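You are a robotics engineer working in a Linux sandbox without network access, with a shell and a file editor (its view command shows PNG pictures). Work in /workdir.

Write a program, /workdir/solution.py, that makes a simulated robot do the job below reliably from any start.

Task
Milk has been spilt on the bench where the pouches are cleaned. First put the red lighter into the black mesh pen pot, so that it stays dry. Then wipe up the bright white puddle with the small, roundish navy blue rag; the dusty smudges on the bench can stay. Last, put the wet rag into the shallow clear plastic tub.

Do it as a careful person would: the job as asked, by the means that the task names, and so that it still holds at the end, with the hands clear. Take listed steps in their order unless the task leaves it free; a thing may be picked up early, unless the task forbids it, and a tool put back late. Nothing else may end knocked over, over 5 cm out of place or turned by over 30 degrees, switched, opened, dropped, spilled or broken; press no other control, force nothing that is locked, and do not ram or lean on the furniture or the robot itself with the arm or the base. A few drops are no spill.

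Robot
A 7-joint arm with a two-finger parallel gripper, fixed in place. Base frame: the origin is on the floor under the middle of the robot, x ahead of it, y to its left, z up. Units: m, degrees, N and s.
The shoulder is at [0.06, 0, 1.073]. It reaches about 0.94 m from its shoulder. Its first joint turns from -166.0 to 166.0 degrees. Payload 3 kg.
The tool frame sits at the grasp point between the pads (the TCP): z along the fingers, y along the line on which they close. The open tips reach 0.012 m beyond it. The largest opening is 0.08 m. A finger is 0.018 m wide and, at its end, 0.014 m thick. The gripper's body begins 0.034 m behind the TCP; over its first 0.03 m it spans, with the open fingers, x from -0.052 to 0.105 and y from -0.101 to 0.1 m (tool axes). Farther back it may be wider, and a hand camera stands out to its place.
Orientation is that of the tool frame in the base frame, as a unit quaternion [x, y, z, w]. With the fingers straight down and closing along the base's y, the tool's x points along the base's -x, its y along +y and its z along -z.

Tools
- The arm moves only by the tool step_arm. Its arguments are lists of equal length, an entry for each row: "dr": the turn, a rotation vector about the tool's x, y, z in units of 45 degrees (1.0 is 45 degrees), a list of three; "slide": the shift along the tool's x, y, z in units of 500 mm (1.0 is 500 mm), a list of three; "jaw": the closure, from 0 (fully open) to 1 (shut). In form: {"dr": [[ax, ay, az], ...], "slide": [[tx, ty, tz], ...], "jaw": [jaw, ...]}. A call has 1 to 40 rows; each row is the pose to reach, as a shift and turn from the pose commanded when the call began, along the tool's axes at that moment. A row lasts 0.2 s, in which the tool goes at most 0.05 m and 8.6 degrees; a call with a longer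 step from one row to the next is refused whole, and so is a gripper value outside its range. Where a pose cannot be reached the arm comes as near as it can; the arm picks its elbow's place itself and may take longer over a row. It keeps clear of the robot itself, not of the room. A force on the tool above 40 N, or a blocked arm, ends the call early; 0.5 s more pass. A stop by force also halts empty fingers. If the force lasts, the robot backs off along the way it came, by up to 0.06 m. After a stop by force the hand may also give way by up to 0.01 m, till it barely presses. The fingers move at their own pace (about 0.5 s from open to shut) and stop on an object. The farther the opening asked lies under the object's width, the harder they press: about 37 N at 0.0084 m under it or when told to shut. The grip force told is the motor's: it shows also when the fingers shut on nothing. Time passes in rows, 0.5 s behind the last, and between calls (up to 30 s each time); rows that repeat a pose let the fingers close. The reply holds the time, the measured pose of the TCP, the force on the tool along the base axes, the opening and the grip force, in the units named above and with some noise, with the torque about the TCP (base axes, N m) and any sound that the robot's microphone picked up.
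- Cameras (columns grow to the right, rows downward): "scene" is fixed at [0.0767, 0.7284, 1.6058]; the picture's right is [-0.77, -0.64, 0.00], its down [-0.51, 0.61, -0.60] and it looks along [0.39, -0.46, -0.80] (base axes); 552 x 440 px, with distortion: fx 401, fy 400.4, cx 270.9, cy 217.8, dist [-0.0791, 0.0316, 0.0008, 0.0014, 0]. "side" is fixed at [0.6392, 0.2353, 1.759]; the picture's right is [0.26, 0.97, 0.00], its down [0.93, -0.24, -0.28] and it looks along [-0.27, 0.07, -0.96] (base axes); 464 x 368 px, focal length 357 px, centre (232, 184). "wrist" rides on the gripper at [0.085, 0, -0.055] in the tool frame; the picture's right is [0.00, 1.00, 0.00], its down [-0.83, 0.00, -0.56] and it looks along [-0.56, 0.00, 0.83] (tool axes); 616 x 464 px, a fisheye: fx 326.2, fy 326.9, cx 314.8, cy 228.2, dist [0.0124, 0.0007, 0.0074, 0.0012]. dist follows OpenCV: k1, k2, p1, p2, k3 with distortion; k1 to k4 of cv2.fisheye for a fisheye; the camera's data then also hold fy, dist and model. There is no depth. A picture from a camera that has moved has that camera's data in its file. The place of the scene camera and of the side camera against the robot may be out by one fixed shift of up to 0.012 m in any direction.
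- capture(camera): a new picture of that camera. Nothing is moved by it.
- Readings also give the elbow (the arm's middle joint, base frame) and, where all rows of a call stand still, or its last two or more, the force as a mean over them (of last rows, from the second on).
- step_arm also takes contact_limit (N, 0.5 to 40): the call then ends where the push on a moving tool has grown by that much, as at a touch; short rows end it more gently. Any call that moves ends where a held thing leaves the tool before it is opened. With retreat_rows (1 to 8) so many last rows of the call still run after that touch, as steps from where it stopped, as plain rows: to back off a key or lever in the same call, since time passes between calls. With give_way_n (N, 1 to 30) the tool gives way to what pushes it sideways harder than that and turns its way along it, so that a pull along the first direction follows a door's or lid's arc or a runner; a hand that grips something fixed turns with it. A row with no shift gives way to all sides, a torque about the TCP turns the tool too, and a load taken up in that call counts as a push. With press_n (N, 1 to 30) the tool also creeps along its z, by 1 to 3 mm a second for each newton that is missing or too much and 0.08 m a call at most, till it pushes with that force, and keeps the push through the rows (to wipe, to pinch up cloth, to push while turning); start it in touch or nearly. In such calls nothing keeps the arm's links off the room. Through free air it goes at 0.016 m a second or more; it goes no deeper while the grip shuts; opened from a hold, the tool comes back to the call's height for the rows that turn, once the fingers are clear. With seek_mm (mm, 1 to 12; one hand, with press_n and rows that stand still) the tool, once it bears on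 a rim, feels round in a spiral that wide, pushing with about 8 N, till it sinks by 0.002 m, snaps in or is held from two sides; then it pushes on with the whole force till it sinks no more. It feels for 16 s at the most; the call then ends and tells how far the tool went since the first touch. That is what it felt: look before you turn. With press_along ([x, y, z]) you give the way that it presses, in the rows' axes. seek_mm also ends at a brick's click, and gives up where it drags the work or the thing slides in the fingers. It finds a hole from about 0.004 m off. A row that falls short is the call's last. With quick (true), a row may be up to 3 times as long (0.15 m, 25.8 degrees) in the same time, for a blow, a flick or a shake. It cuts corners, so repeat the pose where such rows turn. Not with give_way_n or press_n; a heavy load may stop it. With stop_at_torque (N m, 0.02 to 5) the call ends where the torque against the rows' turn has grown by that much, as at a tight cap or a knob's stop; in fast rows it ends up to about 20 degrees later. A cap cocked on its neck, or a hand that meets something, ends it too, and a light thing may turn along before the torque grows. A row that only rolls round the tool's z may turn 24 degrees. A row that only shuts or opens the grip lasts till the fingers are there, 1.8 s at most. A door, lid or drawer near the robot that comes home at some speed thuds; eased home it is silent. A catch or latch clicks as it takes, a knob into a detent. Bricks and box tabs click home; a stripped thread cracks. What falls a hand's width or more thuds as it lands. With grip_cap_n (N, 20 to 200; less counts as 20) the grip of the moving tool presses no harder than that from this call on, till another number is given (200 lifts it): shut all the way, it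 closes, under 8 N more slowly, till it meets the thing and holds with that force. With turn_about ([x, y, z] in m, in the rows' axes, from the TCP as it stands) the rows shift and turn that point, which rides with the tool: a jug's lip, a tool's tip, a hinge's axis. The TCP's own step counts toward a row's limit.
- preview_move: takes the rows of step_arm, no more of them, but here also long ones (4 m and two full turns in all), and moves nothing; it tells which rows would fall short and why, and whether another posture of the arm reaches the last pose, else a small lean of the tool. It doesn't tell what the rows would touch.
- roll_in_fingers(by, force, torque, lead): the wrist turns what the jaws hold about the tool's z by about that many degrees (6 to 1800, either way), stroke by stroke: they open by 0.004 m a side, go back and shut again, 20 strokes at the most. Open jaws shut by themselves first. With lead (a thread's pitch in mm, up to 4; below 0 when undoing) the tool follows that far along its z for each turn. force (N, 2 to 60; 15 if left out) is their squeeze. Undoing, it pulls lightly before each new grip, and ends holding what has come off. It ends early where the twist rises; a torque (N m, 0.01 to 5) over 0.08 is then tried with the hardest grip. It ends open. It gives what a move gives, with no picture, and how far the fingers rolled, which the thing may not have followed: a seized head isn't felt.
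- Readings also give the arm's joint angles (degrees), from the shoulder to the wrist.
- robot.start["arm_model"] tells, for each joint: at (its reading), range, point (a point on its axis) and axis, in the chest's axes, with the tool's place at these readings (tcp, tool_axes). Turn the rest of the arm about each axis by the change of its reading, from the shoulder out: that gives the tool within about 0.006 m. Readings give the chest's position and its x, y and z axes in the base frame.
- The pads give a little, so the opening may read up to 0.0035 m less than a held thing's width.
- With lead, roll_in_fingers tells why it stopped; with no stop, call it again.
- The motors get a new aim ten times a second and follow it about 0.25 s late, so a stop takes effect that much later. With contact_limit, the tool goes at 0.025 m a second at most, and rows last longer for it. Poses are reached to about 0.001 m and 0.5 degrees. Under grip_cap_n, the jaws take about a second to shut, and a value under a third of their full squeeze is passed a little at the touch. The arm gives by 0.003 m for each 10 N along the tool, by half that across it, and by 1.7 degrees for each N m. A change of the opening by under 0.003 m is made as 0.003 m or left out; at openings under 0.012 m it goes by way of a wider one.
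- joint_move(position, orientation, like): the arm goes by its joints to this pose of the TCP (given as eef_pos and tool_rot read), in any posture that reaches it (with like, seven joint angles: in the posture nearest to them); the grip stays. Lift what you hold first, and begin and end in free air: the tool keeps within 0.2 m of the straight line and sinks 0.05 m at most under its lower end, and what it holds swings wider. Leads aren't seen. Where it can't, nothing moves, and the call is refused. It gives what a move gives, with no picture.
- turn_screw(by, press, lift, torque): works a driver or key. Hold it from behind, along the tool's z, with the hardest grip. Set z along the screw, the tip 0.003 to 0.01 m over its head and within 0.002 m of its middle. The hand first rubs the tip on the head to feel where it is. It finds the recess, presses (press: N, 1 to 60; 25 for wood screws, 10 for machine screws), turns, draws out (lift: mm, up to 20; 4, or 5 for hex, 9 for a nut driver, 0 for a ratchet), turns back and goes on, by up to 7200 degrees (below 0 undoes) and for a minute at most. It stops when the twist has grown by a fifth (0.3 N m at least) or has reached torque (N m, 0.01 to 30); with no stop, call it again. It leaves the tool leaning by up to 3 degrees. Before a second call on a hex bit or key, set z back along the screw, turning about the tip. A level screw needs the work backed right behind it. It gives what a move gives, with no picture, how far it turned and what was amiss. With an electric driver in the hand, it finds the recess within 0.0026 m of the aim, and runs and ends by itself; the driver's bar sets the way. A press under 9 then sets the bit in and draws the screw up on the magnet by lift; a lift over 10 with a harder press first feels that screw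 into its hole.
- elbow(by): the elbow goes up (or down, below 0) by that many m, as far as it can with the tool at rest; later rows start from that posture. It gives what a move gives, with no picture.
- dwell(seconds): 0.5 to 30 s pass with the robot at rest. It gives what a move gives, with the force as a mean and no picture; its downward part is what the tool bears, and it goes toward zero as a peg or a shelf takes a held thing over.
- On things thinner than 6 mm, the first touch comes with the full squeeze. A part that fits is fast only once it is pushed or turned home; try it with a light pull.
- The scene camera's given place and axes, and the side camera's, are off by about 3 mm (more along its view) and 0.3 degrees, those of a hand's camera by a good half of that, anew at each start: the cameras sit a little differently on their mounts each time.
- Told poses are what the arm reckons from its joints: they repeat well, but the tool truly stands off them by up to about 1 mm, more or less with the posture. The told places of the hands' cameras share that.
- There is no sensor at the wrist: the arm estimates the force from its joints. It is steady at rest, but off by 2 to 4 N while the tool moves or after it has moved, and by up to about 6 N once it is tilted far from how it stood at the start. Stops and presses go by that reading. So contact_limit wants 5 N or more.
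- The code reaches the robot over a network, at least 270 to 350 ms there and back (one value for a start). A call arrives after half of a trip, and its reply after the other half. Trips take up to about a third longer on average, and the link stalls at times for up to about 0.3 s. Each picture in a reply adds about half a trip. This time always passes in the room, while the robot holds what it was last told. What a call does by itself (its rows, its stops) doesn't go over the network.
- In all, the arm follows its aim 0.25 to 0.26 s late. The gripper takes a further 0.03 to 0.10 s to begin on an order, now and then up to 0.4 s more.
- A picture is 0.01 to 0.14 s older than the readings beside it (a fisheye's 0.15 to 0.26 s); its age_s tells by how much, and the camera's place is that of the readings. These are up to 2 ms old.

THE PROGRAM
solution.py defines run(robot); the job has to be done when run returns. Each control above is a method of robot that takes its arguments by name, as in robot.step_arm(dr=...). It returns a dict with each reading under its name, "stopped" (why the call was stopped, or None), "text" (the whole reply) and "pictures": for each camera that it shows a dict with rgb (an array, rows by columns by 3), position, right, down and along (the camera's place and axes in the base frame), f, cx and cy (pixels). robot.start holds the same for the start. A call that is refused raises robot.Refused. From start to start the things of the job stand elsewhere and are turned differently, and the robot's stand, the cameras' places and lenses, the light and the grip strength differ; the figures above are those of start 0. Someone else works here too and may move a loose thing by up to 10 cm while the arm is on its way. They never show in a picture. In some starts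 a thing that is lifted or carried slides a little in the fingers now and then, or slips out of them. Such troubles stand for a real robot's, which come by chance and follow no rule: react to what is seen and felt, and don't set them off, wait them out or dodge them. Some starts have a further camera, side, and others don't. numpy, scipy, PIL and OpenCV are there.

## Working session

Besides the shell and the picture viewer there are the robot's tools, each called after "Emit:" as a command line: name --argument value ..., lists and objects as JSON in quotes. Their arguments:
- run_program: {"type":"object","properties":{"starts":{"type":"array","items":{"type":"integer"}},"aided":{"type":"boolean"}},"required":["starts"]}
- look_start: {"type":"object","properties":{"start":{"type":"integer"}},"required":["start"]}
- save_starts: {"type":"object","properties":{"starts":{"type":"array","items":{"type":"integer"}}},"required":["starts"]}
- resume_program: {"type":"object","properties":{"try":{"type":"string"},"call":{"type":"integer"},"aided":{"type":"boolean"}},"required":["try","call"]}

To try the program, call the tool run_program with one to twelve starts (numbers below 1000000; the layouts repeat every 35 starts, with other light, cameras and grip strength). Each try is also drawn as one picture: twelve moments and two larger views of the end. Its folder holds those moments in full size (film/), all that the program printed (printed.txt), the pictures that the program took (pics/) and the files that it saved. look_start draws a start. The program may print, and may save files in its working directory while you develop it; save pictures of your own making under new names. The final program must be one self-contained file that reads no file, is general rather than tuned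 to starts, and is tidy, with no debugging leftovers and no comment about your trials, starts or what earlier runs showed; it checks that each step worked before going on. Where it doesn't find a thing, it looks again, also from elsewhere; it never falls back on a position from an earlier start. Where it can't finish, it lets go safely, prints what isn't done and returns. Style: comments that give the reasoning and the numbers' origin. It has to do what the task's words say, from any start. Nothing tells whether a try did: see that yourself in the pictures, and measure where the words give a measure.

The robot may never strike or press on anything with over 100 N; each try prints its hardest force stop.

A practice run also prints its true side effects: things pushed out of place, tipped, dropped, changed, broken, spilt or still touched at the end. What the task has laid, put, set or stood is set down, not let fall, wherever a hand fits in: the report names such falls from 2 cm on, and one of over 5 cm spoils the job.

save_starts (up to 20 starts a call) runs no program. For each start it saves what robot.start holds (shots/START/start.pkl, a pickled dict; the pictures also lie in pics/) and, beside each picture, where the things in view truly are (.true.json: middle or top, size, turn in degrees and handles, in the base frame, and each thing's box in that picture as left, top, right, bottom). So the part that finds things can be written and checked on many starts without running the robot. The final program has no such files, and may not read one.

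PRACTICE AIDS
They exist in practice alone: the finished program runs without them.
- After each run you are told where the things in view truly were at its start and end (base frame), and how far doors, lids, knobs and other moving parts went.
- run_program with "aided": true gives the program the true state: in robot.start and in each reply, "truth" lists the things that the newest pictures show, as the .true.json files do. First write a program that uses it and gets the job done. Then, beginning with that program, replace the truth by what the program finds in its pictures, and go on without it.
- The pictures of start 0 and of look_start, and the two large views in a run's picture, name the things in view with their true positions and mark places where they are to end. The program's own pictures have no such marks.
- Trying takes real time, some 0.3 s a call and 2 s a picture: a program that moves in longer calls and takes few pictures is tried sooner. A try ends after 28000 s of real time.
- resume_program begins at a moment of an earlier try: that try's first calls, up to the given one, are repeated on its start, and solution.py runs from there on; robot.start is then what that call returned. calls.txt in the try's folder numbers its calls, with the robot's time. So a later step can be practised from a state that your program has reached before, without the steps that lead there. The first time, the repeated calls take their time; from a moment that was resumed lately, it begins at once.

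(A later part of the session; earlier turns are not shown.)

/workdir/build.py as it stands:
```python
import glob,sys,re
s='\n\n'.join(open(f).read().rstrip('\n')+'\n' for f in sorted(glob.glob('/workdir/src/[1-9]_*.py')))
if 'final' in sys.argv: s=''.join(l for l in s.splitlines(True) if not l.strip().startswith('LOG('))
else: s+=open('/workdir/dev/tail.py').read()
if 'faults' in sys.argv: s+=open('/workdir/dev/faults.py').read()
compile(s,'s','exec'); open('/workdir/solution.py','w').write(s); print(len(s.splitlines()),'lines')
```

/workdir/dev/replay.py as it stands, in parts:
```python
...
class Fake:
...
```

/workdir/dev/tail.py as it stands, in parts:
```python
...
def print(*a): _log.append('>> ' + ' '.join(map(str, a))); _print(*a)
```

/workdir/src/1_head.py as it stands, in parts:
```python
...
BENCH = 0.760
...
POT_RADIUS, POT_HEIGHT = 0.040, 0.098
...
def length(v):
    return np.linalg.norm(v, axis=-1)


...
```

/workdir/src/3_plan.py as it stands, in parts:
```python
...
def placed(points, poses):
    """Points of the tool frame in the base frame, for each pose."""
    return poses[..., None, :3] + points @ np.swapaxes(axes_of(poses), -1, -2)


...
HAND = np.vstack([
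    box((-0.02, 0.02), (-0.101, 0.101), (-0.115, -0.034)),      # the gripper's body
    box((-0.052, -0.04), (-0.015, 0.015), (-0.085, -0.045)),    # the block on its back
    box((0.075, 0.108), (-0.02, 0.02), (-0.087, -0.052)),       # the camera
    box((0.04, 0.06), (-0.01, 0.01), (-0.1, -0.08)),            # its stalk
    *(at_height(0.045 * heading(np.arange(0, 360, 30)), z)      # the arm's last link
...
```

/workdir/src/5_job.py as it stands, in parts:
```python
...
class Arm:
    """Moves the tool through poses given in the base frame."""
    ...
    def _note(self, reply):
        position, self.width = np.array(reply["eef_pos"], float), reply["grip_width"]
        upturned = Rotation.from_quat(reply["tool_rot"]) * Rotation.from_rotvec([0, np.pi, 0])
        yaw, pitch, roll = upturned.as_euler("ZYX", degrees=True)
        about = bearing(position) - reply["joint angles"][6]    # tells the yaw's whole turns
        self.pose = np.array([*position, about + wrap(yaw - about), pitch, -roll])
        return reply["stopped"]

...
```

View /workdir/runs/022_start21/film.png

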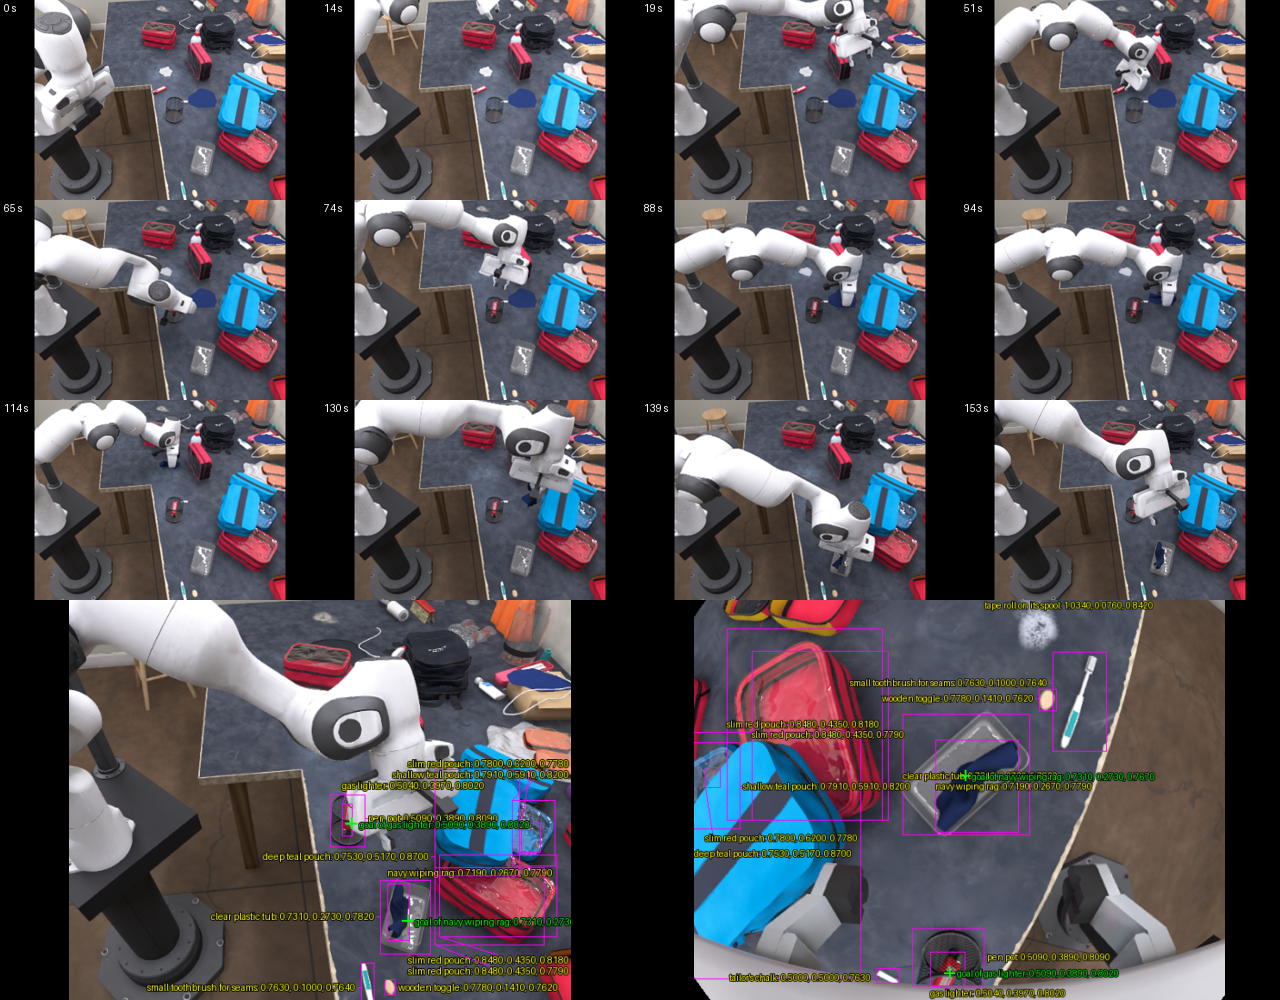

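View /workdir/runs/022_start31/film.png

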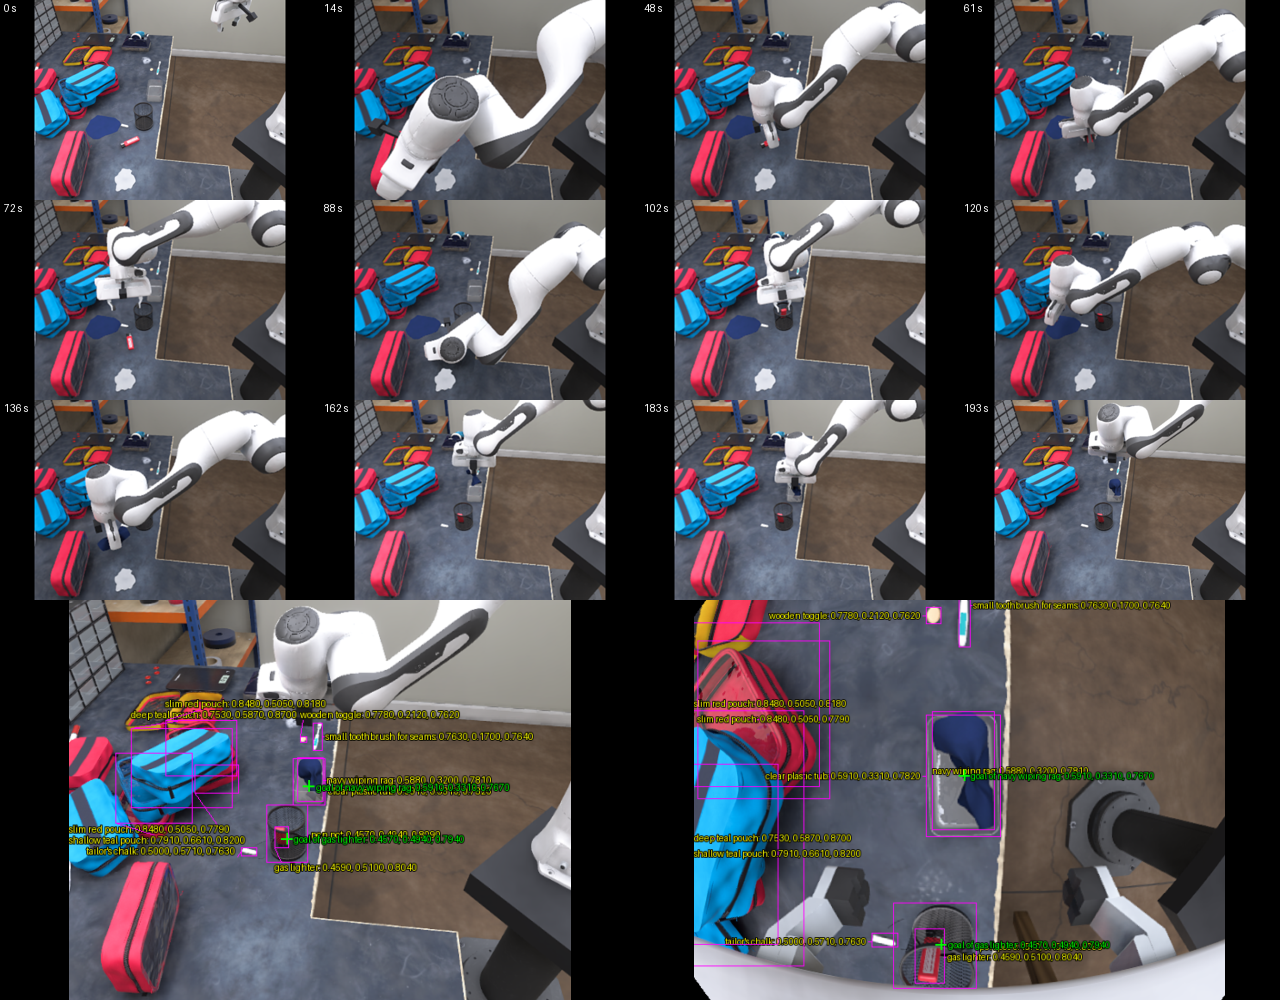

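```bash
cd /workdir; cp -r src dev/src_022; cp solution.py dev/solution_022.py; python build.py; cat dev/tail.py; cat dev/lg.sh dev/sum.sh; cat dev/tr.py; cat dev/replay.py; cat dev/ed.py
```

```text
1657 lines


import pickle, time, traceback
np.set_printoptions(precision=4, suppress=True, linewidth=200)
_log = []
def LOG(*a, quiet=False):
    if a[0] != 'heights': _log.append('   ' + ' '.join(str(x) for x in a))
class _Rec:
    def __init__(s, r): s.r = r; s.start = r.start; s.Refused = r.Refused; s.calls = []
    def __getattr__(s, n):
        def f(**k):
            try: o = getattr(s.r, n)(**k)
            except s.r.Refused as e:
                s.calls.append((n, k, str(e))); _log.append(f'{n} REFUSED {e}'); raise
            s.calls.append((n, k, o))
            x = {a: b for a, b in k.items() if a not in ('dr', 'slide', 'jaw', 'press_along', 'position', 'orientation', 'like')}
            if 'eef_pos' in o:
                _log.append(f"{len(s.calls)} {n[:5]} {len(k.get('jaw', []))} {x or ''} t{o['clock']} p{o['eef_pos']} F{o['contact_force']} w{o['grip_width']}/{o['finger_force']} q{np.round(o['joint angles']).astype(int).tolist()} {o['stopped'] or ''} {o.get('sound') or o.get('heard') or ''}")
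            else: _log.append(f'{len(s.calls)} {n} {x}')
            return o
        return f
_run = run
def run(robot):
    r = _Rec(robot)
    try: _run(r)
    except Exception: print(traceback.format_exc()[-900:])
    finally:
        open('log.txt', 'w').write('\n'.join(_log) + '\n'); pickle.dump((r.start, r.calls), open('rec.pkl', 'wb'))
_print = print
def print(*a): _log.append('>> ' + ' '.join(map(str, a))); _print(*a)
#!/bin/bash
# lg.sh run from-pattern [count]
sed -n "/$2/,\$p" /workdir/runs/$1/log.txt | grep -v -e 'cheapest look 0' -e '^   bar' -e '^   white' | sed -e "s/{'camera': 'wrist'}//; s/Thing(xy=array//; s/step_ //; s/np.float64//g; s/contact_limit/cl/" | cut -c1-165 | head -${3:-40}
#!/bin/bash
# sum.sh prefix pattern...
p=$1; shift
for d in /workdir/runs/$p*; do echo -n "${d##*/}: "; grep -E "${1:-^   (milk|hold|rim|in tub|red in)|>>}" $d/log.txt | sed -e "s/{'camera': 'wrist'}//; s/Thing(xy=array//; s/step_ //; s/np.float64//g; s/array//g; s/; trying again//" | sed -E 's/([0-9]\.[0-9]{3})[0-9]+/\1/g; s/ +/ /g' | cut -c1-170 | tr '\n' ';'; echo; done
import pickle,sys,glob,numpy as np
st,calls=pickle.load(open(glob.glob(f'/workdir/runs/{sys.argv[1]}/rec.pkl')[0],'rb'))
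a=int(sys.argv[2]) if len(sys.argv)>2 else 0; b=int(sys.argv[3]) if len(sys.argv)>3 else 999
last={}
for i,(n,k,o) in enumerate(calls,1):
    if not isinstance(o,dict): continue
    out=[]
    for t in o.get('truth',[]):
        key=t['name']
        if 'slim red' in key or 'key' in key or 'thread' in key or 'grey-lined' in key: continue
        c=np.array(t.get('centre',t.get('top',[0,0,0])))
        if key in last and (np.linalg.norm(c-last[key][0])>0.0025 or abs(t.get('tilt',0)-last[key][1])>2): out.append(f"{key.split()[-1]} {c.tolist()} {t.get('yaw','')} {t.get('tilt','')}")
        elif key in last: continue
        last[key]=c,t.get('tilt',0)
    if out and a<=i<=b: print(i,n[:4],o.get('eef_pos',''),'|','; '.join(out))
from off import *
class End(Exception): pass
class Fake:
    class Refused(Exception): pass
    def __init__(s,run):
        s.start,s.calls=pickle.load(open(glob.glob(f'/workdir/runs/{run}/rec.pkl')[0],'rb')); s.i=0
    def __getattr__(s,n):
        def f(**k):
            if s.i>=len(s.calls) or s.calls[s.i][0]!=n: raise End(s.i,n)
            s.i+=1; return s.calls[s.i-1][2]
        return f
def nviews(run): return 6 if run<'012' else 7
def views(run,tint=True):
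    """{call number: (View, last reading, truth)}"""
    r=Fake(run); out={}; last=r.start; T={}; t=None; m=np.zeros(6)
    for i,(n,k,o) in enumerate(r.calls,1):
        if not isinstance(o,dict): continue
        T=T|{x['name']:x for x in o.get('truth',[])}
        if 'eef_pos' in o: last=o
        if n=='capture' and 'wrist' in o['pictures']:
            out[i]=(View(o['pictures']['wrist'],t,boxes(last),m),last,T)
            if len(out)==nviews(run) and tint:
                t=np.median([v[0].tint for v in out.values()],0); V=[v[0] for v in out.values()]
                m=find_mount(V,find_rag(V,np.array([.55,.58]),.2).xy)
                out={k:(View(v.picture,None,v.hand,m),a,b) for k,(v,a,b) in out.items()}
    return out
def edit(f,pairs):
    f='/workdir/src/'+f; s=open(f).read()
    for p in pairs:
        if len(p)==2:
            assert s.count(p[0])==1,(f,p[0],s.count(p[0])); s=s.replace(p[0],p[1])
        else:
            a=s.index(p[0]); b=s.index(p[1],a+1) if p[1] else len(s); s=s[:a]+p[2]+s[b:]
    open(f,'w').write(s)
```

Emit:
run_program --starts '[24,27,29,28,31]' --aided true

```text
start 24: the program ran to its end; ended at 182 s after 70 calls; force stops 0; side effects: pen pot was pushed out of place; picture: runs/023_start24/film.png
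truly, at the start (base frame, m): gas lighter middle [0.433, 0.665, 0.766], turned -118.0 degrees; pen pot middle [0.354, 0.577, 0.809], turned -6.0 degrees; navy wiping rag middle [0.56, 0.649, 0.761], its own corners [[0.496, 0.612, 0.761], [0.539, 0.574, 0.761], [0.638, 0.638, 0.761], [0.559, 0.724, 0.761]], 100% lying open; clear plastic tub middle [0.629, 0.48, 0.782], turned -59.0 degrees
truly, at the end (base frame, m): gas lighter middle [0.393, 0.569, 0.795], turned 155.0 degrees; pen pot middle [0.393, 0.568, 0.809], turned -46.0 degrees; navy wiping rag middle [0.631, 0.488, 0.777], its own corners [[0.607, 0.45, 0.798], [0.632, 0.43, 0.765], [0.663, 0.482, 0.79], [0.626, 0.55, 0.768]], 39% lying open; clear plastic tub middle [0.629, 0.48, 0.782], turned -59.0 degrees; deep teal pouch middle [0.753, 0.587, 0.87]; tailor's chalk middle [0.5, 0.571, 0.763], turned 35.0 degrees; shallow teal pouch middle [0.791, 0.661, 0.82]; slim red pouch middle [0.848, 0.505, 0.818]; slim red pouch middle [0.848, 0.505, 0.779]; slim red pouch middle [0.78, 0.69, 0.778]; narrow teal pouch middle [0.743, 0.824, 0.81]; black-lined red pouch middle [0.415, 0.829, 0.828]; wooden toggle middle [0.778, 0.212, 0.762], turned -45.0 degrees; small toothbrush for seams middle [0.763, 0.17, 0.764], turned -45.0 degrees
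truly, parts that move: lighter key slides from 0 (shut) to 5 (open) mm: -0 at the start, -0 to -0 on the way, -0 at the end; spray trigger turns from 0 (shut) to 20 (open) degrees: -0 at the start, -0 to -0 on the way, -0 at the end
The lighter is in the pot, the milk is wiped up and the rag is in the tub.

start 27: the program ran to its end; ended at 186 s after 70 calls; force stops 0; side effects: none; picture: runs/023_start27/film.png
truly, at the start (base frame, m): gas lighter middle [0.406, 0.714, 0.766], turned 106.0 degrees; pen pot middle [0.436, 0.508, 0.809], turned 2.0 degrees; navy wiping rag middle [0.631, 0.578, 0.761], its own corners [[0.566, 0.542, 0.761], [0.61, 0.504, 0.761], [0.709, 0.567, 0.761], [0.63, 0.654, 0.761]], 100% lying open; clear plastic tub middle [0.685, 0.415, 0.782], turned 164.0 degrees
truly, at the end (base frame, m): gas lighter middle [0.465, 0.512, 0.803], turned 89.0 degrees; pen pot middle [0.463, 0.499, 0.809], turned -23.0 degrees; navy wiping rag middle [0.686, 0.409, 0.776], its own corners [[0.627, 0.435, 0.771], [0.626, 0.397, 0.778], [0.704, 0.39, 0.765], [0.721, 0.393, 0.765]], 42% lying open; clear plastic tub middle [0.685, 0.415, 0.782], turned 164.0 degrees; deep teal pouch middle [0.824, 0.517, 0.87]; slim red pouch middle [0.919, 0.435, 0.818]; tailor's chalk middle [0.571, 0.5, 0.763], turned 35.0 degrees; slim red pouch middle [0.919, 0.435, 0.779]; shallow teal pouch middle [0.861, 0.591, 0.82]; wooden toggle middle [0.849, 0.141, 0.762], turned -45.0 degrees; slim red pouch middle [0.851, 0.62, 0.778]; small toothbrush for seams middle [0.834, 0.1, 0.764], turned -45.0 degrees; narrow teal pouch middle [0.813, 0.753, 0.81]
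truly, parts that move: lighter key slides from 0 (shut) to 5 (open) mm: -0 at the start, -0 to -0 on the way, -0 at the end; spray trigger turns from 0 (shut) to 20 (open) degrees: -0 at the start, -0 to -0 on the way, -0 at the end
found no room for the hand at the lighter; trying again
The lighter is in the pot, the milk is wiped up and the rag is in the tub.

start 29: the program ran to its end; ended at 65 s after 29 calls; force stops 0; side effects: none; picture: runs/023_start29/film.png
truly, at the start (base frame, m): gas lighter middle [0.408, 0.666, 0.766], turned 150.0 degrees; pen pot middle [0.411, 0.421, 0.809], turned 146.0 degrees; navy wiping rag middle [0.56, 0.579, 0.761], its own corners [[0.495, 0.542, 0.761], [0.539, 0.504, 0.761], [0.638, 0.567, 0.761], [0.559, 0.654, 0.761]], 100% lying open; clear plastic tub middle [0.735, 0.244, 0.782], turned -49.0 degrees; grey-lined red pouch middle [0.063, 0.851, 0.847]
truly, at the end (base frame, m): gas lighter middle [0.408, 0.666, 0.766], turned 150.0 degrees; pen pot middle [0.411, 0.421, 0.809], turned 146.0 degrees; navy wiping rag middle [0.56, 0.579, 0.761], its own corners [[0.495, 0.542, 0.761], [0.539, 0.504, 0.761], [0.638, 0.567, 0.761], [0.559, 0.654, 0.761]], 100% lying open; clear plastic tub middle [0.735, 0.244, 0.782], turned -49.0 degrees; black-lined red pouch middle [0.415, 0.759, 0.828]; lighter key middle [0.442, 0.653, 0.766], slid to -0.0 (shut 0.0, open 0.005); spray head middle [0.299, 0.948, 0.912], turned 93.0 degrees; tailor's chalk middle [0.5, 0.5, 0.763], turned 35.0 degrees; spray trigger middle [0.298, 0.97, 0.895], turned to -0.0 degrees (shut 0.0, open 20.0); spray bottle middle [0.299, 0.933, 0.823], turned 93.0 degrees; grey-lined red pouch middle [0.063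, 0.851, 0.847]; grey-lined red pouch middle [0.063, 0.866, 0.79]; deep teal pouch middle [0.753, 0.517, 0.87]; narrow teal pouch middle [0.742, 0.753, 0.81]; curl of cut thread middle [0.549, 0.969, 0.761]
truly, parts that move: spray trigger turns from 0 (shut) to 20 (open) degrees: -0 at the start, -0 to -0 on the way, -0 at the end; lighter key slides from 0 (shut) to 5 (open) mm: -0 at the start, -0 to -0 on the way, -0 at the end
found no room for the hand at the lighter; trying again
found no room for the hand at the lighter; trying again
found no room for the hand at the lighter; trying again
found no room for the hand at the lighter; trying again
found no room for the hand at the lighter; trying again
found no room for the hand at the lighter; trying again
found no room for the hand at the lighter; trying again
found no room for the hand at the lighter. Not done: putting the lighter into the pot, wiping up the milk, putting the rag into the tub.

start 28: the program ran to its end; ended at 189 s after 79 calls; force stops 0; side effects: none; picture: runs/023_start28/film.png
truly, at the start (base frame, m): gas lighter middle [0.326, 0.54, 0.766], turned -106.0 degrees; pen pot middle [0.368, 0.436, 0.809], turned -76.0 degrees; navy wiping rag middle [0.489, 0.578, 0.761], its own corners [[0.425, 0.542, 0.761], [0.468, 0.504, 0.761], [0.567, 0.567, 0.761], [0.488, 0.654, 0.761]], 100% lying open; clear plastic tub middle [0.572, 0.362, 0.782], turned 73.0 degrees; lighter key middle [0.33, 0.576, 0.766], slid to -0.0 (shut 0.0, open 0.005); tailor's chalk middle [0.429, 0.5, 0.763], turned 35.0 degrees
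truly, at the end (base frame, m): gas lighter middle [0.358, 0.44, 0.802], turned 153.0 degrees; pen pot middle [0.367, 0.436, 0.809], turned -76.0 degrees; navy wiping rag middle [0.568, 0.364, 0.77], its own corners [[0.552, 0.304, 0.765], [0.598, 0.331, 0.765], [0.57, 0.423, 0.801], [0.578, 0.387, 0.765]], 47% lying open; clear plastic tub middle [0.572, 0.362, 0.782], turned 73.0 degrees; deep teal pouch middle [0.683, 0.517, 0.87]; tailor's chalk middle [0.429, 0.5, 0.763], turned 35.0 degrees; slim red pouch middle [0.777, 0.435, 0.818]; shallow teal pouch middle [0.72, 0.591, 0.82]; slim red pouch middle [0.777, 0.435, 0.779]; slim red pouch middle [0.709, 0.62, 0.778]; wooden toggle middle [0.707, 0.142, 0.762], turned -45.0 degrees; small toothbrush for seams middle [0.692, 0.1, 0.764], turned -45.0 degrees; narrow teal pouch middle [0.672, 0.753, 0.81]
truly, parts that move: lighter key slides from 0 (shut) to 5 (open) mm: -0 at the start, -0 to -0 on the way, -0 at the end; spray trigger turns from 0 (shut) to 20 (open) degrees: -0 at the start, -0 to -0 on the way, -0 at the end
the lighter is not in the fingers; trying again
The lighter is in the pot, the milk is wiped up and the rag is in the tub.

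start 31: the program ran to its end; ended at 205 s after 76 calls; force stops 0; side effects: none; picture: runs/023_start31/film.png
truly, at the start (base frame, m): gas lighter middle [0.409, 0.601, 0.766], turned -98.0 degrees; pen pot middle [0.457, 0.494, 0.809], turned -135.0 degrees; navy wiping rag middle [0.56, 0.649, 0.761], its own corners [[0.496, 0.612, 0.761], [0.539, 0.574, 0.761], [0.638, 0.638, 0.761], [0.559, 0.724, 0.761]], 100% lying open; clear plastic tub middle [0.591, 0.331, 0.782], turned 139.0 degrees
truly, at the end (base frame, m): gas lighter middle [0.45, 0.495, 0.801], turned -176.0 degrees; pen pot middle [0.457, 0.495, 0.809], turned -135.0 degrees; navy wiping rag middle [0.589, 0.317, 0.774], its own corners [[0.646, 0.303, 0.767], [0.641, 0.295, 0.765], [0.567, 0.359, 0.77], [0.571, 0.347, 0.765]], 36% lying open; clear plastic tub middle [0.591, 0.331, 0.782], turned 139.0 degrees; deep teal pouch middle [0.753, 0.587, 0.87]; tailor's chalk middle [0.5, 0.571, 0.763], turned 35.0 degrees; wooden toggle middle [0.778, 0.212, 0.762], turned -45.0 degrees; small toothbrush for seams middle [0.763, 0.17, 0.764], turned -45.0 degrees; slim red pouch middle [0.848, 0.505, 0.818]; slim red pouch middle [0.848, 0.505, 0.779]; shallow teal pouch middle [0.791, 0.661, 0.82]
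truly, parts that move: lighter key slides from 0 (shut) to 5 (open) mm: -0 at the start, -0 to -0 on the way, -0 at the end; spray trigger turns from 0 (shut) to 20 (open) degrees: -0 at the start, -0 to -0 on the way, -0 at the end
some milk is left; trying again
The lighter is in the pot, the milk is wiped up and the rag is in the tub.
```

```bash
cd /workdir; for s in 24 27 28 31; do echo == $s; python dev/tr.py 023_start$s | grep -v '| rag [^;]*$' | cut -c1-220; done
```

```text
== 24
20 step [0.4317, 0.6648, 0.7993] | lighter [0.432, 0.664, 0.792] -90.0 1
21 step [0.2237, 0.604, 0.7982] | lighter [0.222, 0.605, 0.772] -167.0 37
22 step [0.2227, 0.604, 0.7971] | lighter [0.221, 0.604, 0.766] -166.0 0
25 step [0.2227, 0.6045, 0.7843] | lighter [0.221, 0.607, 0.766] -166.0 0
35 step [0.1894, 0.5976, 0.8014] | lighter [0.221, 0.606, 0.791] -164.0 0
36 step [0.34, 0.5719, 0.9605] | lighter [0.341, 0.572, 0.926] -161.0 71
38 step [0.354, 0.5767, 0.8585] | lighter [0.355, 0.577, 0.824] -161.0 71
39 step [0.354, 0.5767, 0.8584] | lighter [0.353, 0.578, 0.795] -165.0 41
55 step [0.3479, 0.6977, 0.7773] | lighter [0.393, 0.569, 0.795] 155.0 41; pot [0.393, 0.568, 0.809] -46.0 0; rag [0.338, 0.709, 0.766]  
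== 27
21 step [0.4068, 0.7132, 0.7758] | lighter [0.405, 0.706, 0.766] 76.0 1
22 step [0.4061, 0.7121, 0.8008] | lighter [0.404, 0.705, 0.791] 76.0 1
23 step [0.2555, 0.5637, 0.8015] | lighter [0.254, 0.557, 0.792] 78.0 1
24 step [0.2571, 0.5629, 0.7758] | lighter [0.255, 0.556, 0.766] 79.0 1
35 step [0.2619, 0.5875, 0.8012] | lighter [0.254, 0.557, 0.79] 78.0 0
36 step [0.4317, 0.5206, 0.9617] | lighter [0.431, 0.521, 0.928] 113.0 71
38 step [0.4375, 0.5058, 0.8579] | lighter [0.437, 0.506, 0.824] 113.0 71
39 step [0.4372, 0.5061, 0.8579] | lighter [0.434, 0.521, 0.803] 115.0 66
55 step [0.4148, 0.6182, 0.7754] | lighter [0.465, 0.512, 0.803] 89.0 66; pot [0.463, 0.499, 0.809] -23.0 0; rag [0.403, 0.624, 0.766]  
== 28
20 step [0.3254, 0.5386, 0.7999] | lighter [0.326, 0.538, 0.788] -116.0 1
21 step [0.2956, 0.5403, 0.8] | lighter [0.296, 0.54, 0.788] 159.0 1
22 step [0.2948, 0.5389, 0.778] | lighter [0.295, 0.539, 0.766] 158.0 0
34 step [0.2639, 0.5504, 0.8018] | lighter [0.289, 0.541, 0.766] 162.0 0
44 step [0.2568, 0.549, 0.8021] | lighter [0.289, 0.539, 0.791] 162.0 0
45 step [0.3552, 0.4399, 0.9597] | lighter [0.355, 0.44, 0.923] 162.0 73
47 step [0.3682, 0.4342, 0.8575] | lighter [0.367, 0.434, 0.819] 160.0 74
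48 step [0.3679, 0.4342, 0.8573] | lighter [0.358, 0.44, 0.802] 153.0 62
== 31
20 step [0.407, 0.598, 0.7981] | lighter [0.408, 0.599, 0.79] -109.0 1
21 step [0.4071, 0.5984, 0.7983] | lighter [0.408, 0.599, 0.787] 155.0 1
22 step [0.4073, 0.5991, 0.7771] | lighter [0.409, 0.599, 0.766] 155.0 0
34 step [0.3792, 0.611, 0.802] | lighter [0.409, 0.598, 0.791] 156.0 1
35 step [0.443, 0.4995, 0.9613] | lighter [0.443, 0.5, 0.928] 156.0 71
37 step [0.4577, 0.4925, 0.8573] | lighter [0.458, 0.493, 0.824] 157.0 71
38 step [0.4577, 0.4926, 0.8573] | lighter [0.45, 0.495, 0.801] -176.0 57
```

```bash
cd /workdir; dev/lg.sh 023_start24 'take the rag' 45
```

```text
   cheapest take the rag 3.8318446925988794 82 9261
   route 0.0 0.0 0.03221077672983023
45 31  t114.0 p[0.5487, 0.6376, 0.846] F[0.2, 0.1, -0.7] w0.0478/0.1 q[64, 60, -18, 63, 19, 50, -8]  
46 capture 
   pot ([0.4464, 0.7744]), yaw=0.0) 0.08345969766378403
   rag [0.56   0.6496] [0.5606 0.6498] [  0.548    0.6376   0.7754  52.4117 -10.       0.    ]
47 4  t116.3 p[0.548, 0.6374, 0.7902] F[0.4, -0.4, -1.3] w0.0478/0.0 q[63, 66, -16, 61, 20, 45, -8]  
48 3 {'cl': 6} t117.7 p[0.5479, 0.6369, 0.7785] F[0.5, 0.5, -1.3] w0.0478/0.0 q[62, 67, -16, 61, 20, 45, -8]  
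49 5 {'press_n': 6} t119.5 p[0.5484, 0.6385, 0.7754] F[-0.5, -0.9, 6.4] w0.0478/0.1 q[62, 68, -16, 60, 20, 45, -8]  
50 2 {'press_n': 6} t122.1 p[0.5479, 0.6387, 0.7757] F[0.9, 0.9, 5.3] w0.003/30.0 q[62, 68, -16, 60, 20, 45, -8]  
51 8  t124.5 p[0.5477, 0.638, 0.887] F[0.4, 1.0, -0.7] w0.0029/30.3 q[63, 56, -16, 64, 17, 52, -7]  
   cheapest wipe 9.861393631569937 3 1512
   route 0.017840073446762493 0.0 0.027723486787138315
52 32  t133.1 p[0.1601, 0.6812, 0.8926] F[-0.7, -0.2, -1.2] w0.0029/30.3 q[99, 34, -18, 104, 8, 34, 21]  
53 8  t135.5 p[0.1848, 0.6871, 0.7841] F[0.2, -0.4, 0.6] w0.0029/30.1 q[93, 47, -14, 99, 11, 24, 18]  
54 5 {'press_n': 5} t137.3 p[0.1849, 0.6873, 0.7794] F[0.9, -1.2, 3.9] w0.0029/29.8 q[93, 47, -14, 99, 11, 24, 18]  
55 35 {'press_n': 5} t145.1 p[0.3479, 0.6977, 0.7773] F[-1.9, -1.6, 3.5] w0.003/30.2 q[74, 55, -8, 83, 8, 31, 7]  
56 8  t147.5 p[0.3494, 0.6968, 0.8884] F[0.9, -0.3, -2.2] w0.0029/29.5 q[75, 43, -9, 86, 6, 39, 8]  
   cheapest look past the rag 2.4458512873296723 31 126
   route 0.0 0.0 0.019210979115784087
57 14  t151.2 p[0.1399, 0.7495, 0.8958] F[0.2, -0.4, -0.9] w0.0029/30.1 q[86, 48, -3, 71, 3, 60, 10]  
58 capture 
   milk 0
   cheapest reach the tub 8.190200776731656 65 102060
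   tub entry [  0.6279   0.4794   0.784   61.     -12.       0.    ] [0. 0.] -60.0
   route 0.0 0.0 0.0007446797448103838
59 34  t160.5 p[0.6282, 0.4808, 0.9219] F[1.2, -0.5, -1.1] w0.0029/30.1 q[46, 38, -7, 88, 12, 43, -29]  
60 capture 
   tub at [0.    0.002] 0.5079267024993896
61 10  t164.0 p[0.6278, 0.4799, 0.8242] F[-0.6, -0.1, -0.3] w0.0029/30.3 q[45, 48, -6, 88, 16, 34, -32]  
62 9 {'cl': 6} t166.6 p[0.6282, 0.4792, 0.7833] F[0.3, 0.2, -0.7] w0.0029/30.1 q[44, 52, -5, 86, 16, 31, -32]  
63 1  t168.1 p[0.6281, 0.4792, 0.7833] F[0.3, 0.1, -1.2] w0.012/0.0 q[44, 52, -5, 86, 16, 31, -32]  
64 2  t169.3 p[0.6277, 0.4789, 0.8087] F[1.1, -0.3, -0.7] w0.012/0.0 q[44, 49, -5, 87, 15, 33, -32]  
65 1  t170.5 p[0.628, 0.4791, 0.8089] F[1.3, -0.2, -1.1] w0.0279/0.1 q[44, 49, -5, 87, 15, 33, -32]  
66 5  t172.3 p[0.6282, 0.4789, 0.8747] F[0.8, 0.2, -0.2] w0.0279/0.0 q[46, 43, -8, 89, 15, 39, -31]  
   cheapest look 1.654536125485289 345 5040
   route 0.0 0.0 0.031055926051665385
67 21  t177.5 p[0.589, 0.5062, 0.9305] F[0.2, 1.3, -1.0] w0.0279/0.0 q[57, 41, -10, 83, -29, 57, -80]  
68 1  t178.9 p[0.589, 0.5062, 0.9305] F[-0.1, 1.4, -1.0] w0.08/0.0 q[57, 41, -10, 83, -29, 57, -80]  
69 capture 
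   tub at [0. 0.] 0.7957565188407898
   in tub ((1.0), (-0.005582393245352375))
>> The lighter is in the pot, the milk is wiped up and the rag is in the tub.
70 6  t181.6 p[0.5891, 0.5061, 1.0093] F[-0.4, 1.5, -1.0] w0.08/0.1 q[57, 36, -9, 80, -28, 64, -84]  
```

```bash
cd /workdir/dev; cat > u1.py <<'EOF'
from replay import *
for run in ('023_start24','023_start27'):
    r=Fake(run)
    prev=r.calls[53][2]; n,k,o=r.calls[54]
    R=Rotation.from_quat(prev['tool_rot']).as_matrix(); p=np.array(prev['eef_pos'])
    P=p+np.array(k['slide'])*.5@R.T
    a=Arm(r); a._note(prev); print(run,a.pose, 'elbow',prev['elbow'],o['elbow'])
    T0={x['name']:x for c in r.calls[:50] for x in c[2].get('truth',[])}
    pot0=np.array(T0['pen pot']['centre']); pot1=np.array([x for x in o['truth'] if x['name']=='pen pot'][0]['centre'])
    print(pot0,pot1, T0['pen pot'])
    for i,q in enumerate(P):
        q[2]=o['eef_pos'][2]
        pose=np.r_[q,a.pose[3:]]
        out=[]
        for pot in (pot0,pot1):
            c=(np.r_[pot[:2],BENCH+POT_HEIGHT]-q)@R
            H=placed(HAND,pose); d=np.hypot(np.maximum(length(H[:,:2]-pot[:2])-POT_RADIUS,0),np.maximum(H[:,2]-BENCH-POT_HEIGHT,0))
            out+=[c,round(d.min(),4),HAND[d.argmin()]]
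        if out[1]<0.05: print(i,q[:2],*out)
EOF
python u1.py
```

```text
023_start24 [  0.1849   0.6873   0.7794  57.3575 -12.1823  -0.013 ] elbow [0.0641, 0.2871, 1.2289] [0.154, 0.2911, 1.1868]
[0.353 0.577 0.809] [0.393 0.568 0.809] {'name': 'pen pot', 'centre': [0.353, 0.577, 0.809], 'size': [0.08, 0.08, 0.098], 'yaw': -6.0, 'tilt': 0, 'foot_top_z': [0.76, 0.858]}
0 [0.1994 0.6904] [-0.0047 -0.1905 -0.0816] 0.0495 [ 0.     -0.101  -0.0664] [-0.0184 -0.2291 -0.0786] 0.0881 [-0.02   -0.101  -0.0664]
1 [0.2138 0.6936] [ 0.0055 -0.18   -0.0838] 0.0391 [ 0.02  -0.101 -0.034] [-0.0082 -0.2186 -0.0808] 0.0776 [ 0.     -0.101  -0.0502]
2 [0.2283 0.6967] [ 0.0157 -0.1695 -0.086 ] 0.0285 [ 0.02   -0.101  -0.0664] [ 0.0021 -0.2081 -0.083 ] 0.0671 [ 0.     -0.101  -0.0826]
3 [0.2428 0.6998] [ 0.0259 -0.159  -0.0882] 0.0185 [ 0.02   -0.101  -0.0826] [ 0.0123 -0.1976 -0.0852] 0.0566 [ 0.02   -0.101  -0.0502]
4 [0.2572 0.7029] [ 0.0361 -0.1485 -0.0904] 0.0106 [ 0.02   -0.101  -0.0826] [ 0.0225 -0.1871 -0.0874] 0.0461 [ 0.02   -0.101  -0.0826]
5 [0.2717 0.7061] [ 0.0463 -0.138  -0.0926] 0.0064 [ 0.02   -0.101  -0.0826] [ 0.0327 -0.1766 -0.0896] 0.0368 [ 0.02   -0.101  -0.0826]
6 [0.2862 0.7092] [ 0.0565 -0.1275 -0.0948] 0.0066 [ 0.02   -0.101  -0.0826] [ 0.0429 -0.1661 -0.0918] 0.0295 [ 0.02   -0.101  -0.0826]
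7 [0.3006 0.7123] [ 0.0667 -0.1171 -0.097 ] 0.0113 [ 0.02   -0.101  -0.0826] [ 0.0531 -0.1556 -0.094 ] 0.0247 [ 0.02   -0.101  -0.0826]
8 [0.3151 0.7154] [ 0.0769 -0.1066 -0.0992] 0.0194 [ 0.02   -0.101  -0.0826] [ 0.0633 -0.1451 -0.0962] 0.0231 [ 0.02   -0.101  -0.0826]
9 [0.3296 0.7186] [ 0.0871 -0.0961 -0.1014] 0.0288 [ 0.02   -0.101  -0.0988] [ 0.0735 -0.1346 -0.0984] 0.0249 [ 0.02   -0.101  -0.0988]
10 [0.3441 0.7217] [ 0.0974 -0.0856 -0.1036] 0.0256 [ 0.108 -0.02  -0.052] [ 0.0837 -0.1241 -0.1007] 0.0292 [ 0.02   -0.101  -0.0988]
11 [0.3413 0.7342] [ 0.1062 -0.0946 -0.1055] 0.0347 [ 0.108 -0.02  -0.087] [ 0.0925 -0.1332 -0.1026] 0.0403 [ 0.02   -0.101  -0.0988]
12 [0.3385 0.7467] [ 0.1151 -0.1037 -0.1074] 0.0445 [ 0.108 -0.02  -0.087] [ 0.1014 -0.1423 -0.1045] 0.052 [ 0.02   -0.101  -0.0988]
13 [0.3251 0.7438] [ 0.1056 -0.1134 -0.1054] 0.0474 [ 0.02   -0.101  -0.0988] [ 0.0919 -0.1519 -0.1024] 0.0488 [ 0.02   -0.101  -0.0988]
14 [0.3118 0.7408] [ 0.0961 -0.1231 -0.1033] 0.0402 [ 0.02   -0.101  -0.0988] [ 0.0824 -0.1616 -0.1004] 0.0477 [ 0.02   -0.101  -0.0988]
15 [0.2984 0.7379] [ 0.0866 -0.1327 -0.1013] 0.0349 [ 0.02   -0.101  -0.0988] [ 0.0729 -0.1713 -0.0983] 0.0486 [ 0.02   -0.101  -0.0988]
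16 [0.285  0.7349] [ 0.0771 -0.1424 -0.0992] 0.0318 [ 0.02   -0.101  -0.0988] [ 0.0634 -0.181  -0.0963] 0.0516 [ 0.02   -0.101  -0.0988]
17 [0.2716 0.732 ] [ 0.0676 -0.1521 -0.0972] 0.0311 [ 0.02   -0.101  -0.0988] [ 0.0539 -0.1906 -0.0942] 0.0564 [ 0.02   -0.101  -0.0988]
18 [0.2583 0.729 ] [ 0.0581 -0.1618 -0.0951] 0.0327 [ 0.02   -0.101  -0.0826] [ 0.0445 -0.2003 -0.0922] 0.0626 [ 0.02   -0.101  -0.0826]
19 [0.2449 0.7261] [ 0.0486 -0.1714 -0.0931] 0.0366 [ 0.02   -0.101  -0.0826] [ 0.035  -0.21   -0.0902] 0.0702 [ 0.02   -0.101  -0.0826]
20 [0.2315 0.7231] [ 0.0392 -0.1811 -0.0911] 0.0427 [ 0.02   -0.101  -0.0826] [ 0.0255 -0.2196 -0.0881] 0.0788 [ 0.02   -0.101  -0.0826]
22 [0.2209 0.7076] [ 0.0208 -0.1817 -0.0871] 0.0407 [ 0.02   -0.101  -0.0826] [ 0.0071 -0.2202 -0.0842] 0.0792 [ 0.02  -0.101 -0.034]
23 [0.2237 0.6951] [ 0.012  -0.1726 -0.0852] 0.0316 [ 0.02   -0.101  -0.0502] [-0.0017 -0.2111 -0.0822] 0.0701 [ 0.     -0.101  -0.0826]
24 [0.2264 0.6826] [ 0.0031 -0.1635 -0.0833] 0.0226 [ 0.     -0.101  -0.0826] [-0.0106 -0.202  -0.0803] 0.061 [ 0.    -0.101 -0.034]
25 [0.2292 0.67  ] [-0.0057 -0.1544 -0.0814] 0.0134 [ 0.     -0.101  -0.0502] [-0.0194 -0.1929 -0.0784] 0.052 [-0.02   -0.101  -0.0664]
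26 [0.2426 0.673 ] [ 0.0038 -0.1447 -0.0834] 0.0039 [ 0.     -0.101  -0.0826] [-0.0099 -0.1833 -0.0805] 0.0423 [ 0.    -0.101 -0.034]
27 [0.256  0.6759] [ 0.0132 -0.1351 -0.0854] 0.0 [ 0.     -0.101  -0.0664] [-0.0004 -0.1736 -0.0825] 0.0326 [ 0.     -0.101  -0.0826]
28 [0.2693 0.6789] [ 0.0227 -0.1254 -0.0875] 0.0 [ 0.     -0.101  -0.0664] [ 0.0091 -0.1639 -0.0846] 0.023 [ 0.02  -0.101 -0.034]
29 [0.2827 0.6819] [ 0.0322 -0.1157 -0.0895] 0.0 [ 0.     -0.101  -0.0664] [ 0.0185 -0.1543 -0.0866] 0.0133 [ 0.02   -0.101  -0.0826]
30 [0.2961 0.6848] [ 0.0417 -0.1061 -0.0916] 0.0 [ 0.02   -0.101  -0.0826] [ 0.028  -0.1446 -0.0886] 0.0045 [ 0.02   -0.101  -0.0826]
31 [0.3095 0.6878] [ 0.0512 -0.0964 -0.0936] 0.0 [ 0.02   -0.101  -0.0826] [ 0.0375 -0.1349 -0.0907] 0.0 [ 0.02   -0.101  -0.0826]
32 [0.3228 0.6907] [ 0.0607 -0.0867 -0.0957] 0.0027 [ 0.02   -0.0826 -0.0826] [ 0.047  -0.1253 -0.0927] 0.0 [ 0.02   -0.101  -0.0826]
33 [0.3362 0.6937] [ 0.0702 -0.0771 -0.0977] 0.0125 [ 0.02   -0.0826 -0.0826] [ 0.0565 -0.1156 -0.0948] 0.0009 [ 0.02   -0.101  -0.0826]
34 [0.3496 0.6966] [ 0.0797 -0.0674 -0.0998] 0.0074 [ 0.0915 -0.02   -0.052 ] [ 0.066  -0.1059 -0.0968] 0.0082 [ 0.02   -0.101  -0.0826]
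023_start27 [ 0.2578  0.6286  0.7765 49.9023  0.0483  0.1039] elbow [0.1641, 0.258, 1.2441] [0.2269, 0.25, 1.2009]
[0.436 0.508 0.809] [0.463 0.499 0.809] {'name': 'pen pot', 'centre': [0.436, 0.508, 0.809], 'size': [0.08, 0.08, 0.098], 'yaw': 2.0, 'tilt': 0, 'foot_top_z': [0.76, 0.858]}
2 [0.3007 0.6321] [ 0.0079 -0.1836 -0.0823] 0.0429 [ 0.    -0.101 -0.034] [-0.0026 -0.2101 -0.0822] 0.069 [ 0.    -0.101 -0.034]
3 [0.315  0.6333] [ 0.018  -0.1735 -0.0823] 0.0324 [ 0.02  -0.101 -0.034] [ 0.0075 -0.1999 -0.0822] 0.0591 [ 0.    -0.101 -0.034]
4 [0.3293 0.6345] [ 0.0281 -0.1633 -0.0823] 0.0227 [ 0.02  -0.101 -0.034] [ 0.0176 -0.1897 -0.0822] 0.0487 [ 0.02  -0.101 -0.034]
5 [0.3436 0.6357] [ 0.0382 -0.1531 -0.0823] 0.0151 [ 0.02  -0.101 -0.034] [ 0.0277 -0.1796 -0.0823] 0.0388 [ 0.02  -0.101 -0.034]
6 [0.3578 0.6369] [ 0.0483 -0.1429 -0.0823] 0.0105 [ 0.02  -0.101 -0.034] [ 0.0378 -0.1694 -0.0823] 0.0306 [ 0.02  -0.101 -0.034]
7 [0.3721 0.638 ] [ 0.0584 -0.1328 -0.0823] 0.0098 [ 0.02  -0.101 -0.034] [ 0.0479 -0.1592 -0.0823] 0.0245 [ 0.02  -0.101 -0.034]
8 [0.3864 0.6392] [ 0.0685 -0.1226 -0.0823] 0.013 [ 0.02  -0.101 -0.034] [ 0.058  -0.149  -0.0823] 0.0212 [ 0.02  -0.101 -0.034]
9 [0.4007 0.6404] [ 0.0786 -0.1124 -0.0823] 0.0197 [ 0.02  -0.101 -0.034] [ 0.0681 -0.1389 -0.0823] 0.0211 [ 0.02  -0.101 -0.034]
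10 [0.415  0.6416] [ 0.0887 -0.1022 -0.0823] 0.0287 [ 0.02  -0.101 -0.034] [ 0.0782 -0.1287 -0.0823] 0.0244 [ 0.02  -0.101 -0.034]
11 [0.4139 0.6536] [ 0.0973 -0.1108 -0.0823] 0.0378 [ 0.02  -0.101 -0.034] [ 0.0868 -0.1373 -0.0823] 0.0359 [ 0.02  -0.101 -0.034]
12 [0.4129 0.6657] [ 0.1058 -0.1194 -0.0823] 0.0477 [ 0.02  -0.101 -0.034] [ 0.0953 -0.1458 -0.0823] 0.0475 [ 0.02  -0.101 -0.034]
13 [0.3982 0.6644] [ 0.0953 -0.1298 -0.0823] 0.0406 [ 0.02  -0.101 -0.034] [ 0.0848 -0.1562 -0.0822] 0.0451 [ 0.02  -0.101 -0.034]
14 [0.3835 0.6631] [ 0.0849 -0.1402 -0.0823] 0.0357 [ 0.02  -0.101 -0.034] [ 0.0744 -0.1666 -0.0822] 0.0451 [ 0.02  -0.101 -0.034]
15 [0.3689 0.6618] [ 0.0745 -0.1506 -0.0823] 0.0335 [ 0.02  -0.101 -0.034] [ 0.0639 -0.177  -0.0822] 0.0477 [ 0.02  -0.101 -0.034]
16 [0.3542 0.6605] [ 0.064  -0.1609 -0.0823] 0.0343 [ 0.02  -0.101 -0.034] [ 0.0535 -0.1874 -0.0822] 0.0526 [ 0.02  -0.101 -0.034]
17 [0.3395 0.6592] [ 0.0536 -0.1713 -0.0822] 0.0378 [ 0.02  -0.101 -0.034] [ 0.0431 -0.1978 -0.0822] 0.0594 [ 0.02  -0.101 -0.034]
18 [0.3248 0.6579] [ 0.0431 -0.1817 -0.0822] 0.0439 [ 0.02  -0.101 -0.034] [ 0.0326 -0.2082 -0.0822] 0.0678 [ 0.02  -0.101 -0.034]
22 [0.2976 0.6312] [ 0.0052 -0.1854 -0.0823] 0.0445 [ 0.    -0.101 -0.034] [-0.0053 -0.2118 -0.0822] 0.0709 [ 0.    -0.101 -0.034]
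23 [0.2987 0.6192] [-0.0033 -0.1768 -0.0823] 0.0358 [ 0.    -0.101 -0.034] [-0.0138 -0.2033 -0.0822] 0.0624 [-0.02  -0.101 -0.034]
24 [0.2997 0.6072] [-0.0118 -0.1683 -0.0823] 0.0277 [-0.02  -0.101 -0.034] [-0.0224 -0.1947 -0.0823] 0.0537 [-0.02  -0.101 -0.034]
25 [0.3144 0.6085] [-0.0014 -0.1579 -0.0823] 0.0168 [ 0.    -0.101 -0.034] [-0.0119 -0.1843 -0.0823] 0.0436 [-0.02  -0.101 -0.034]
26 [0.3291 0.6098] [ 0.009  -0.1475 -0.0823] 0.0073 [ 0.    -0.101 -0.034] [-0.0015 -0.1739 -0.0823] 0.0329 [ 0.    -0.101 -0.034]
27 [0.3437 0.6111] [ 0.0195 -0.1371 -0.0823] 0.0 [ 0.02   -0.101  -0.0664] [ 0.009  -0.1635 -0.0823] 0.0231 [ 0.    -0.101 -0.034]
28 [0.3584 0.6123] [ 0.0299 -0.1267 -0.0823] 0.0 [ 0.     -0.101  -0.0664] [ 0.0194 -0.1531 -0.0823] 0.0121 [ 0.02  -0.101 -0.034]
29 [0.3731 0.6136] [ 0.0404 -0.1163 -0.0824] 0.0 [ 0.02   -0.101  -0.0664] [ 0.0299 -0.1428 -0.0823] 0.0028 [ 0.02  -0.101 -0.034]
30 [0.3878 0.6149] [ 0.0508 -0.1059 -0.0824] 0.0 [ 0.02   -0.101  -0.0664] [ 0.0403 -0.1324 -0.0823] 0.0 [ 0.02   -0.101  -0.0664]
31 [0.4025 0.6162] [ 0.0612 -0.0955 -0.0824] 0.0016 [ 0.02  -0.101 -0.034] [ 0.0507 -0.122  -0.0823] 0.0 [ 0.02   -0.101  -0.0664]
32 [0.4171 0.6175] [ 0.0717 -0.0851 -0.0824] 0.0117 [ 0.02   -0.0826 -0.034 ] [ 0.0612 -0.1116 -0.0823] 0.0025 [ 0.02  -0.101 -0.034]
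```

```bash
cd /workdir; ls runs/023_start24/film runs/023_start27/film; cat dev/mont.py dev/cam.py | head -60
```

```text
runs/023_start24/film:
00_0s.png
01_14s.png
02_45s.png
03_58s.png
04_69s.png
05_84s.png
06_90s.png
07_105s.png
08_122s.png
09_145s.png
10_169s.png
11_182s.png

runs/023_start27/film:
00_0s.png
01_13s.png
02_44s.png
03_57s.png
04_72s.png
05_82s.png
06_93s.png
07_109s.png
08_127s.png
09_150s.png
10_175s.png
11_186s.png
import sys,pickle,numpy as np,cv2
def mont(ims,cols,labels=None):
    h=max(i.shape[0] for i in ims);w=max(i.shape[1] for i in ims)
    rows=(len(ims)+cols-1)//cols
    out=np.zeros((rows*h,cols*w,3),np.uint8)
    for k,i in enumerate(ims):
        i=np.ascontiguousarray(i if i.ndim==3 else np.dstack([i]*3)).copy()
        if labels: cv2.putText(i,str(labels[k]),(3,16),0,0.55,(255,255,0),2)
        out[k//cols*h:k//cols*h+i.shape[0],k%cols*w:k%cols*w+i.shape[1]]=i
    return out
def save(p,rgb): cv2.imwrite(p,rgb[...,::-1])
if __name__=='__main__':
    cam=sys.argv[1]; ids=[int(a) for a in sys.argv[3:]]
    ims=[pickle.load(open(f'shots/{i}/start.pkl','rb'))['pictures'][cam]['rgb'] for i in ids]
    save(sys.argv[2],mont(ims,3,ids))
import numpy as np,cv2,pickle,json
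from mont import mont,save
def project(c,P):
    P=np.asarray(P,float); d=P-np.asarray(c['position'])
    x=d@np.asarray(c['right']);y=d@np.asarray(c['down']);z=d@np.asarray(c['along'])
    m=c.get('model'); k=c.get('dist')
    if m=='fisheye':
        r=np.hypot(x,y)+1e-12; t=np.arctan2(r,z); t2=t*t
        td=t*(1+t2*(k[0]+t2*(k[1]+t2*(k[2]+t2*k[3])))); a=x/r*td;b=y/r*td; ok=t<1.4
    else:
        zz=np.maximum(z,1e-6);a=x/zz;b=y/zz; r2=a*a+b*b; ok=(z>0)&(r2<1.6)
        if k is not None:
            r2=np.minimum(r2,2);g=1+r2*(k[0]+r2*(k[1]+r2*k[4]))
            a,b=a*g+2*k[2]*a*b+k[3]*(r2+2*a*a),b*g+k[2]*(r2+2*b*b)+2*k[3]*a*b
    uv=np.stack([c['cx']+c['f']*a,c['cy']+c.get('fy',c['f'])*b],-1)
    return np.where(ok[...,None],uv,-1e4)
def top(c,x0,x1,y0,y1,z=0.76,s=0.002):
    X,Y=np.meshgrid(np.arange(x0,x1,s),np.arange(y1,y0,-s))
    uv=project(c,np.dstack([X,Y,X*0+z])).astype(np.float32)
    return cv2.remap(c['rgb'],uv[...,0],uv[...,1],cv2.INTER_LINEAR)
def start(i): return pickle.load(open(f'/workdir/shots/{i}/start.pkl','rb'))
def truth(i):
    T={}
    for c in ['scene','side','wrist']:
        try:
            for t in json.load(open(f'/workdir/shots/{i}/pics/000_{c}.true.json'))['things']: T[t['name']]=t
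        except FileNotFoundError: pass
    return T
def load(p):
    c=json.load(open(p.replace('.png','.json'))); c['rgb']=cv2.imread(p)[...,::-1].copy()
    for k in ('position','right','down','along','dist'):
        if k in c: c[k]=np.array(c[k],float)
    return c
```

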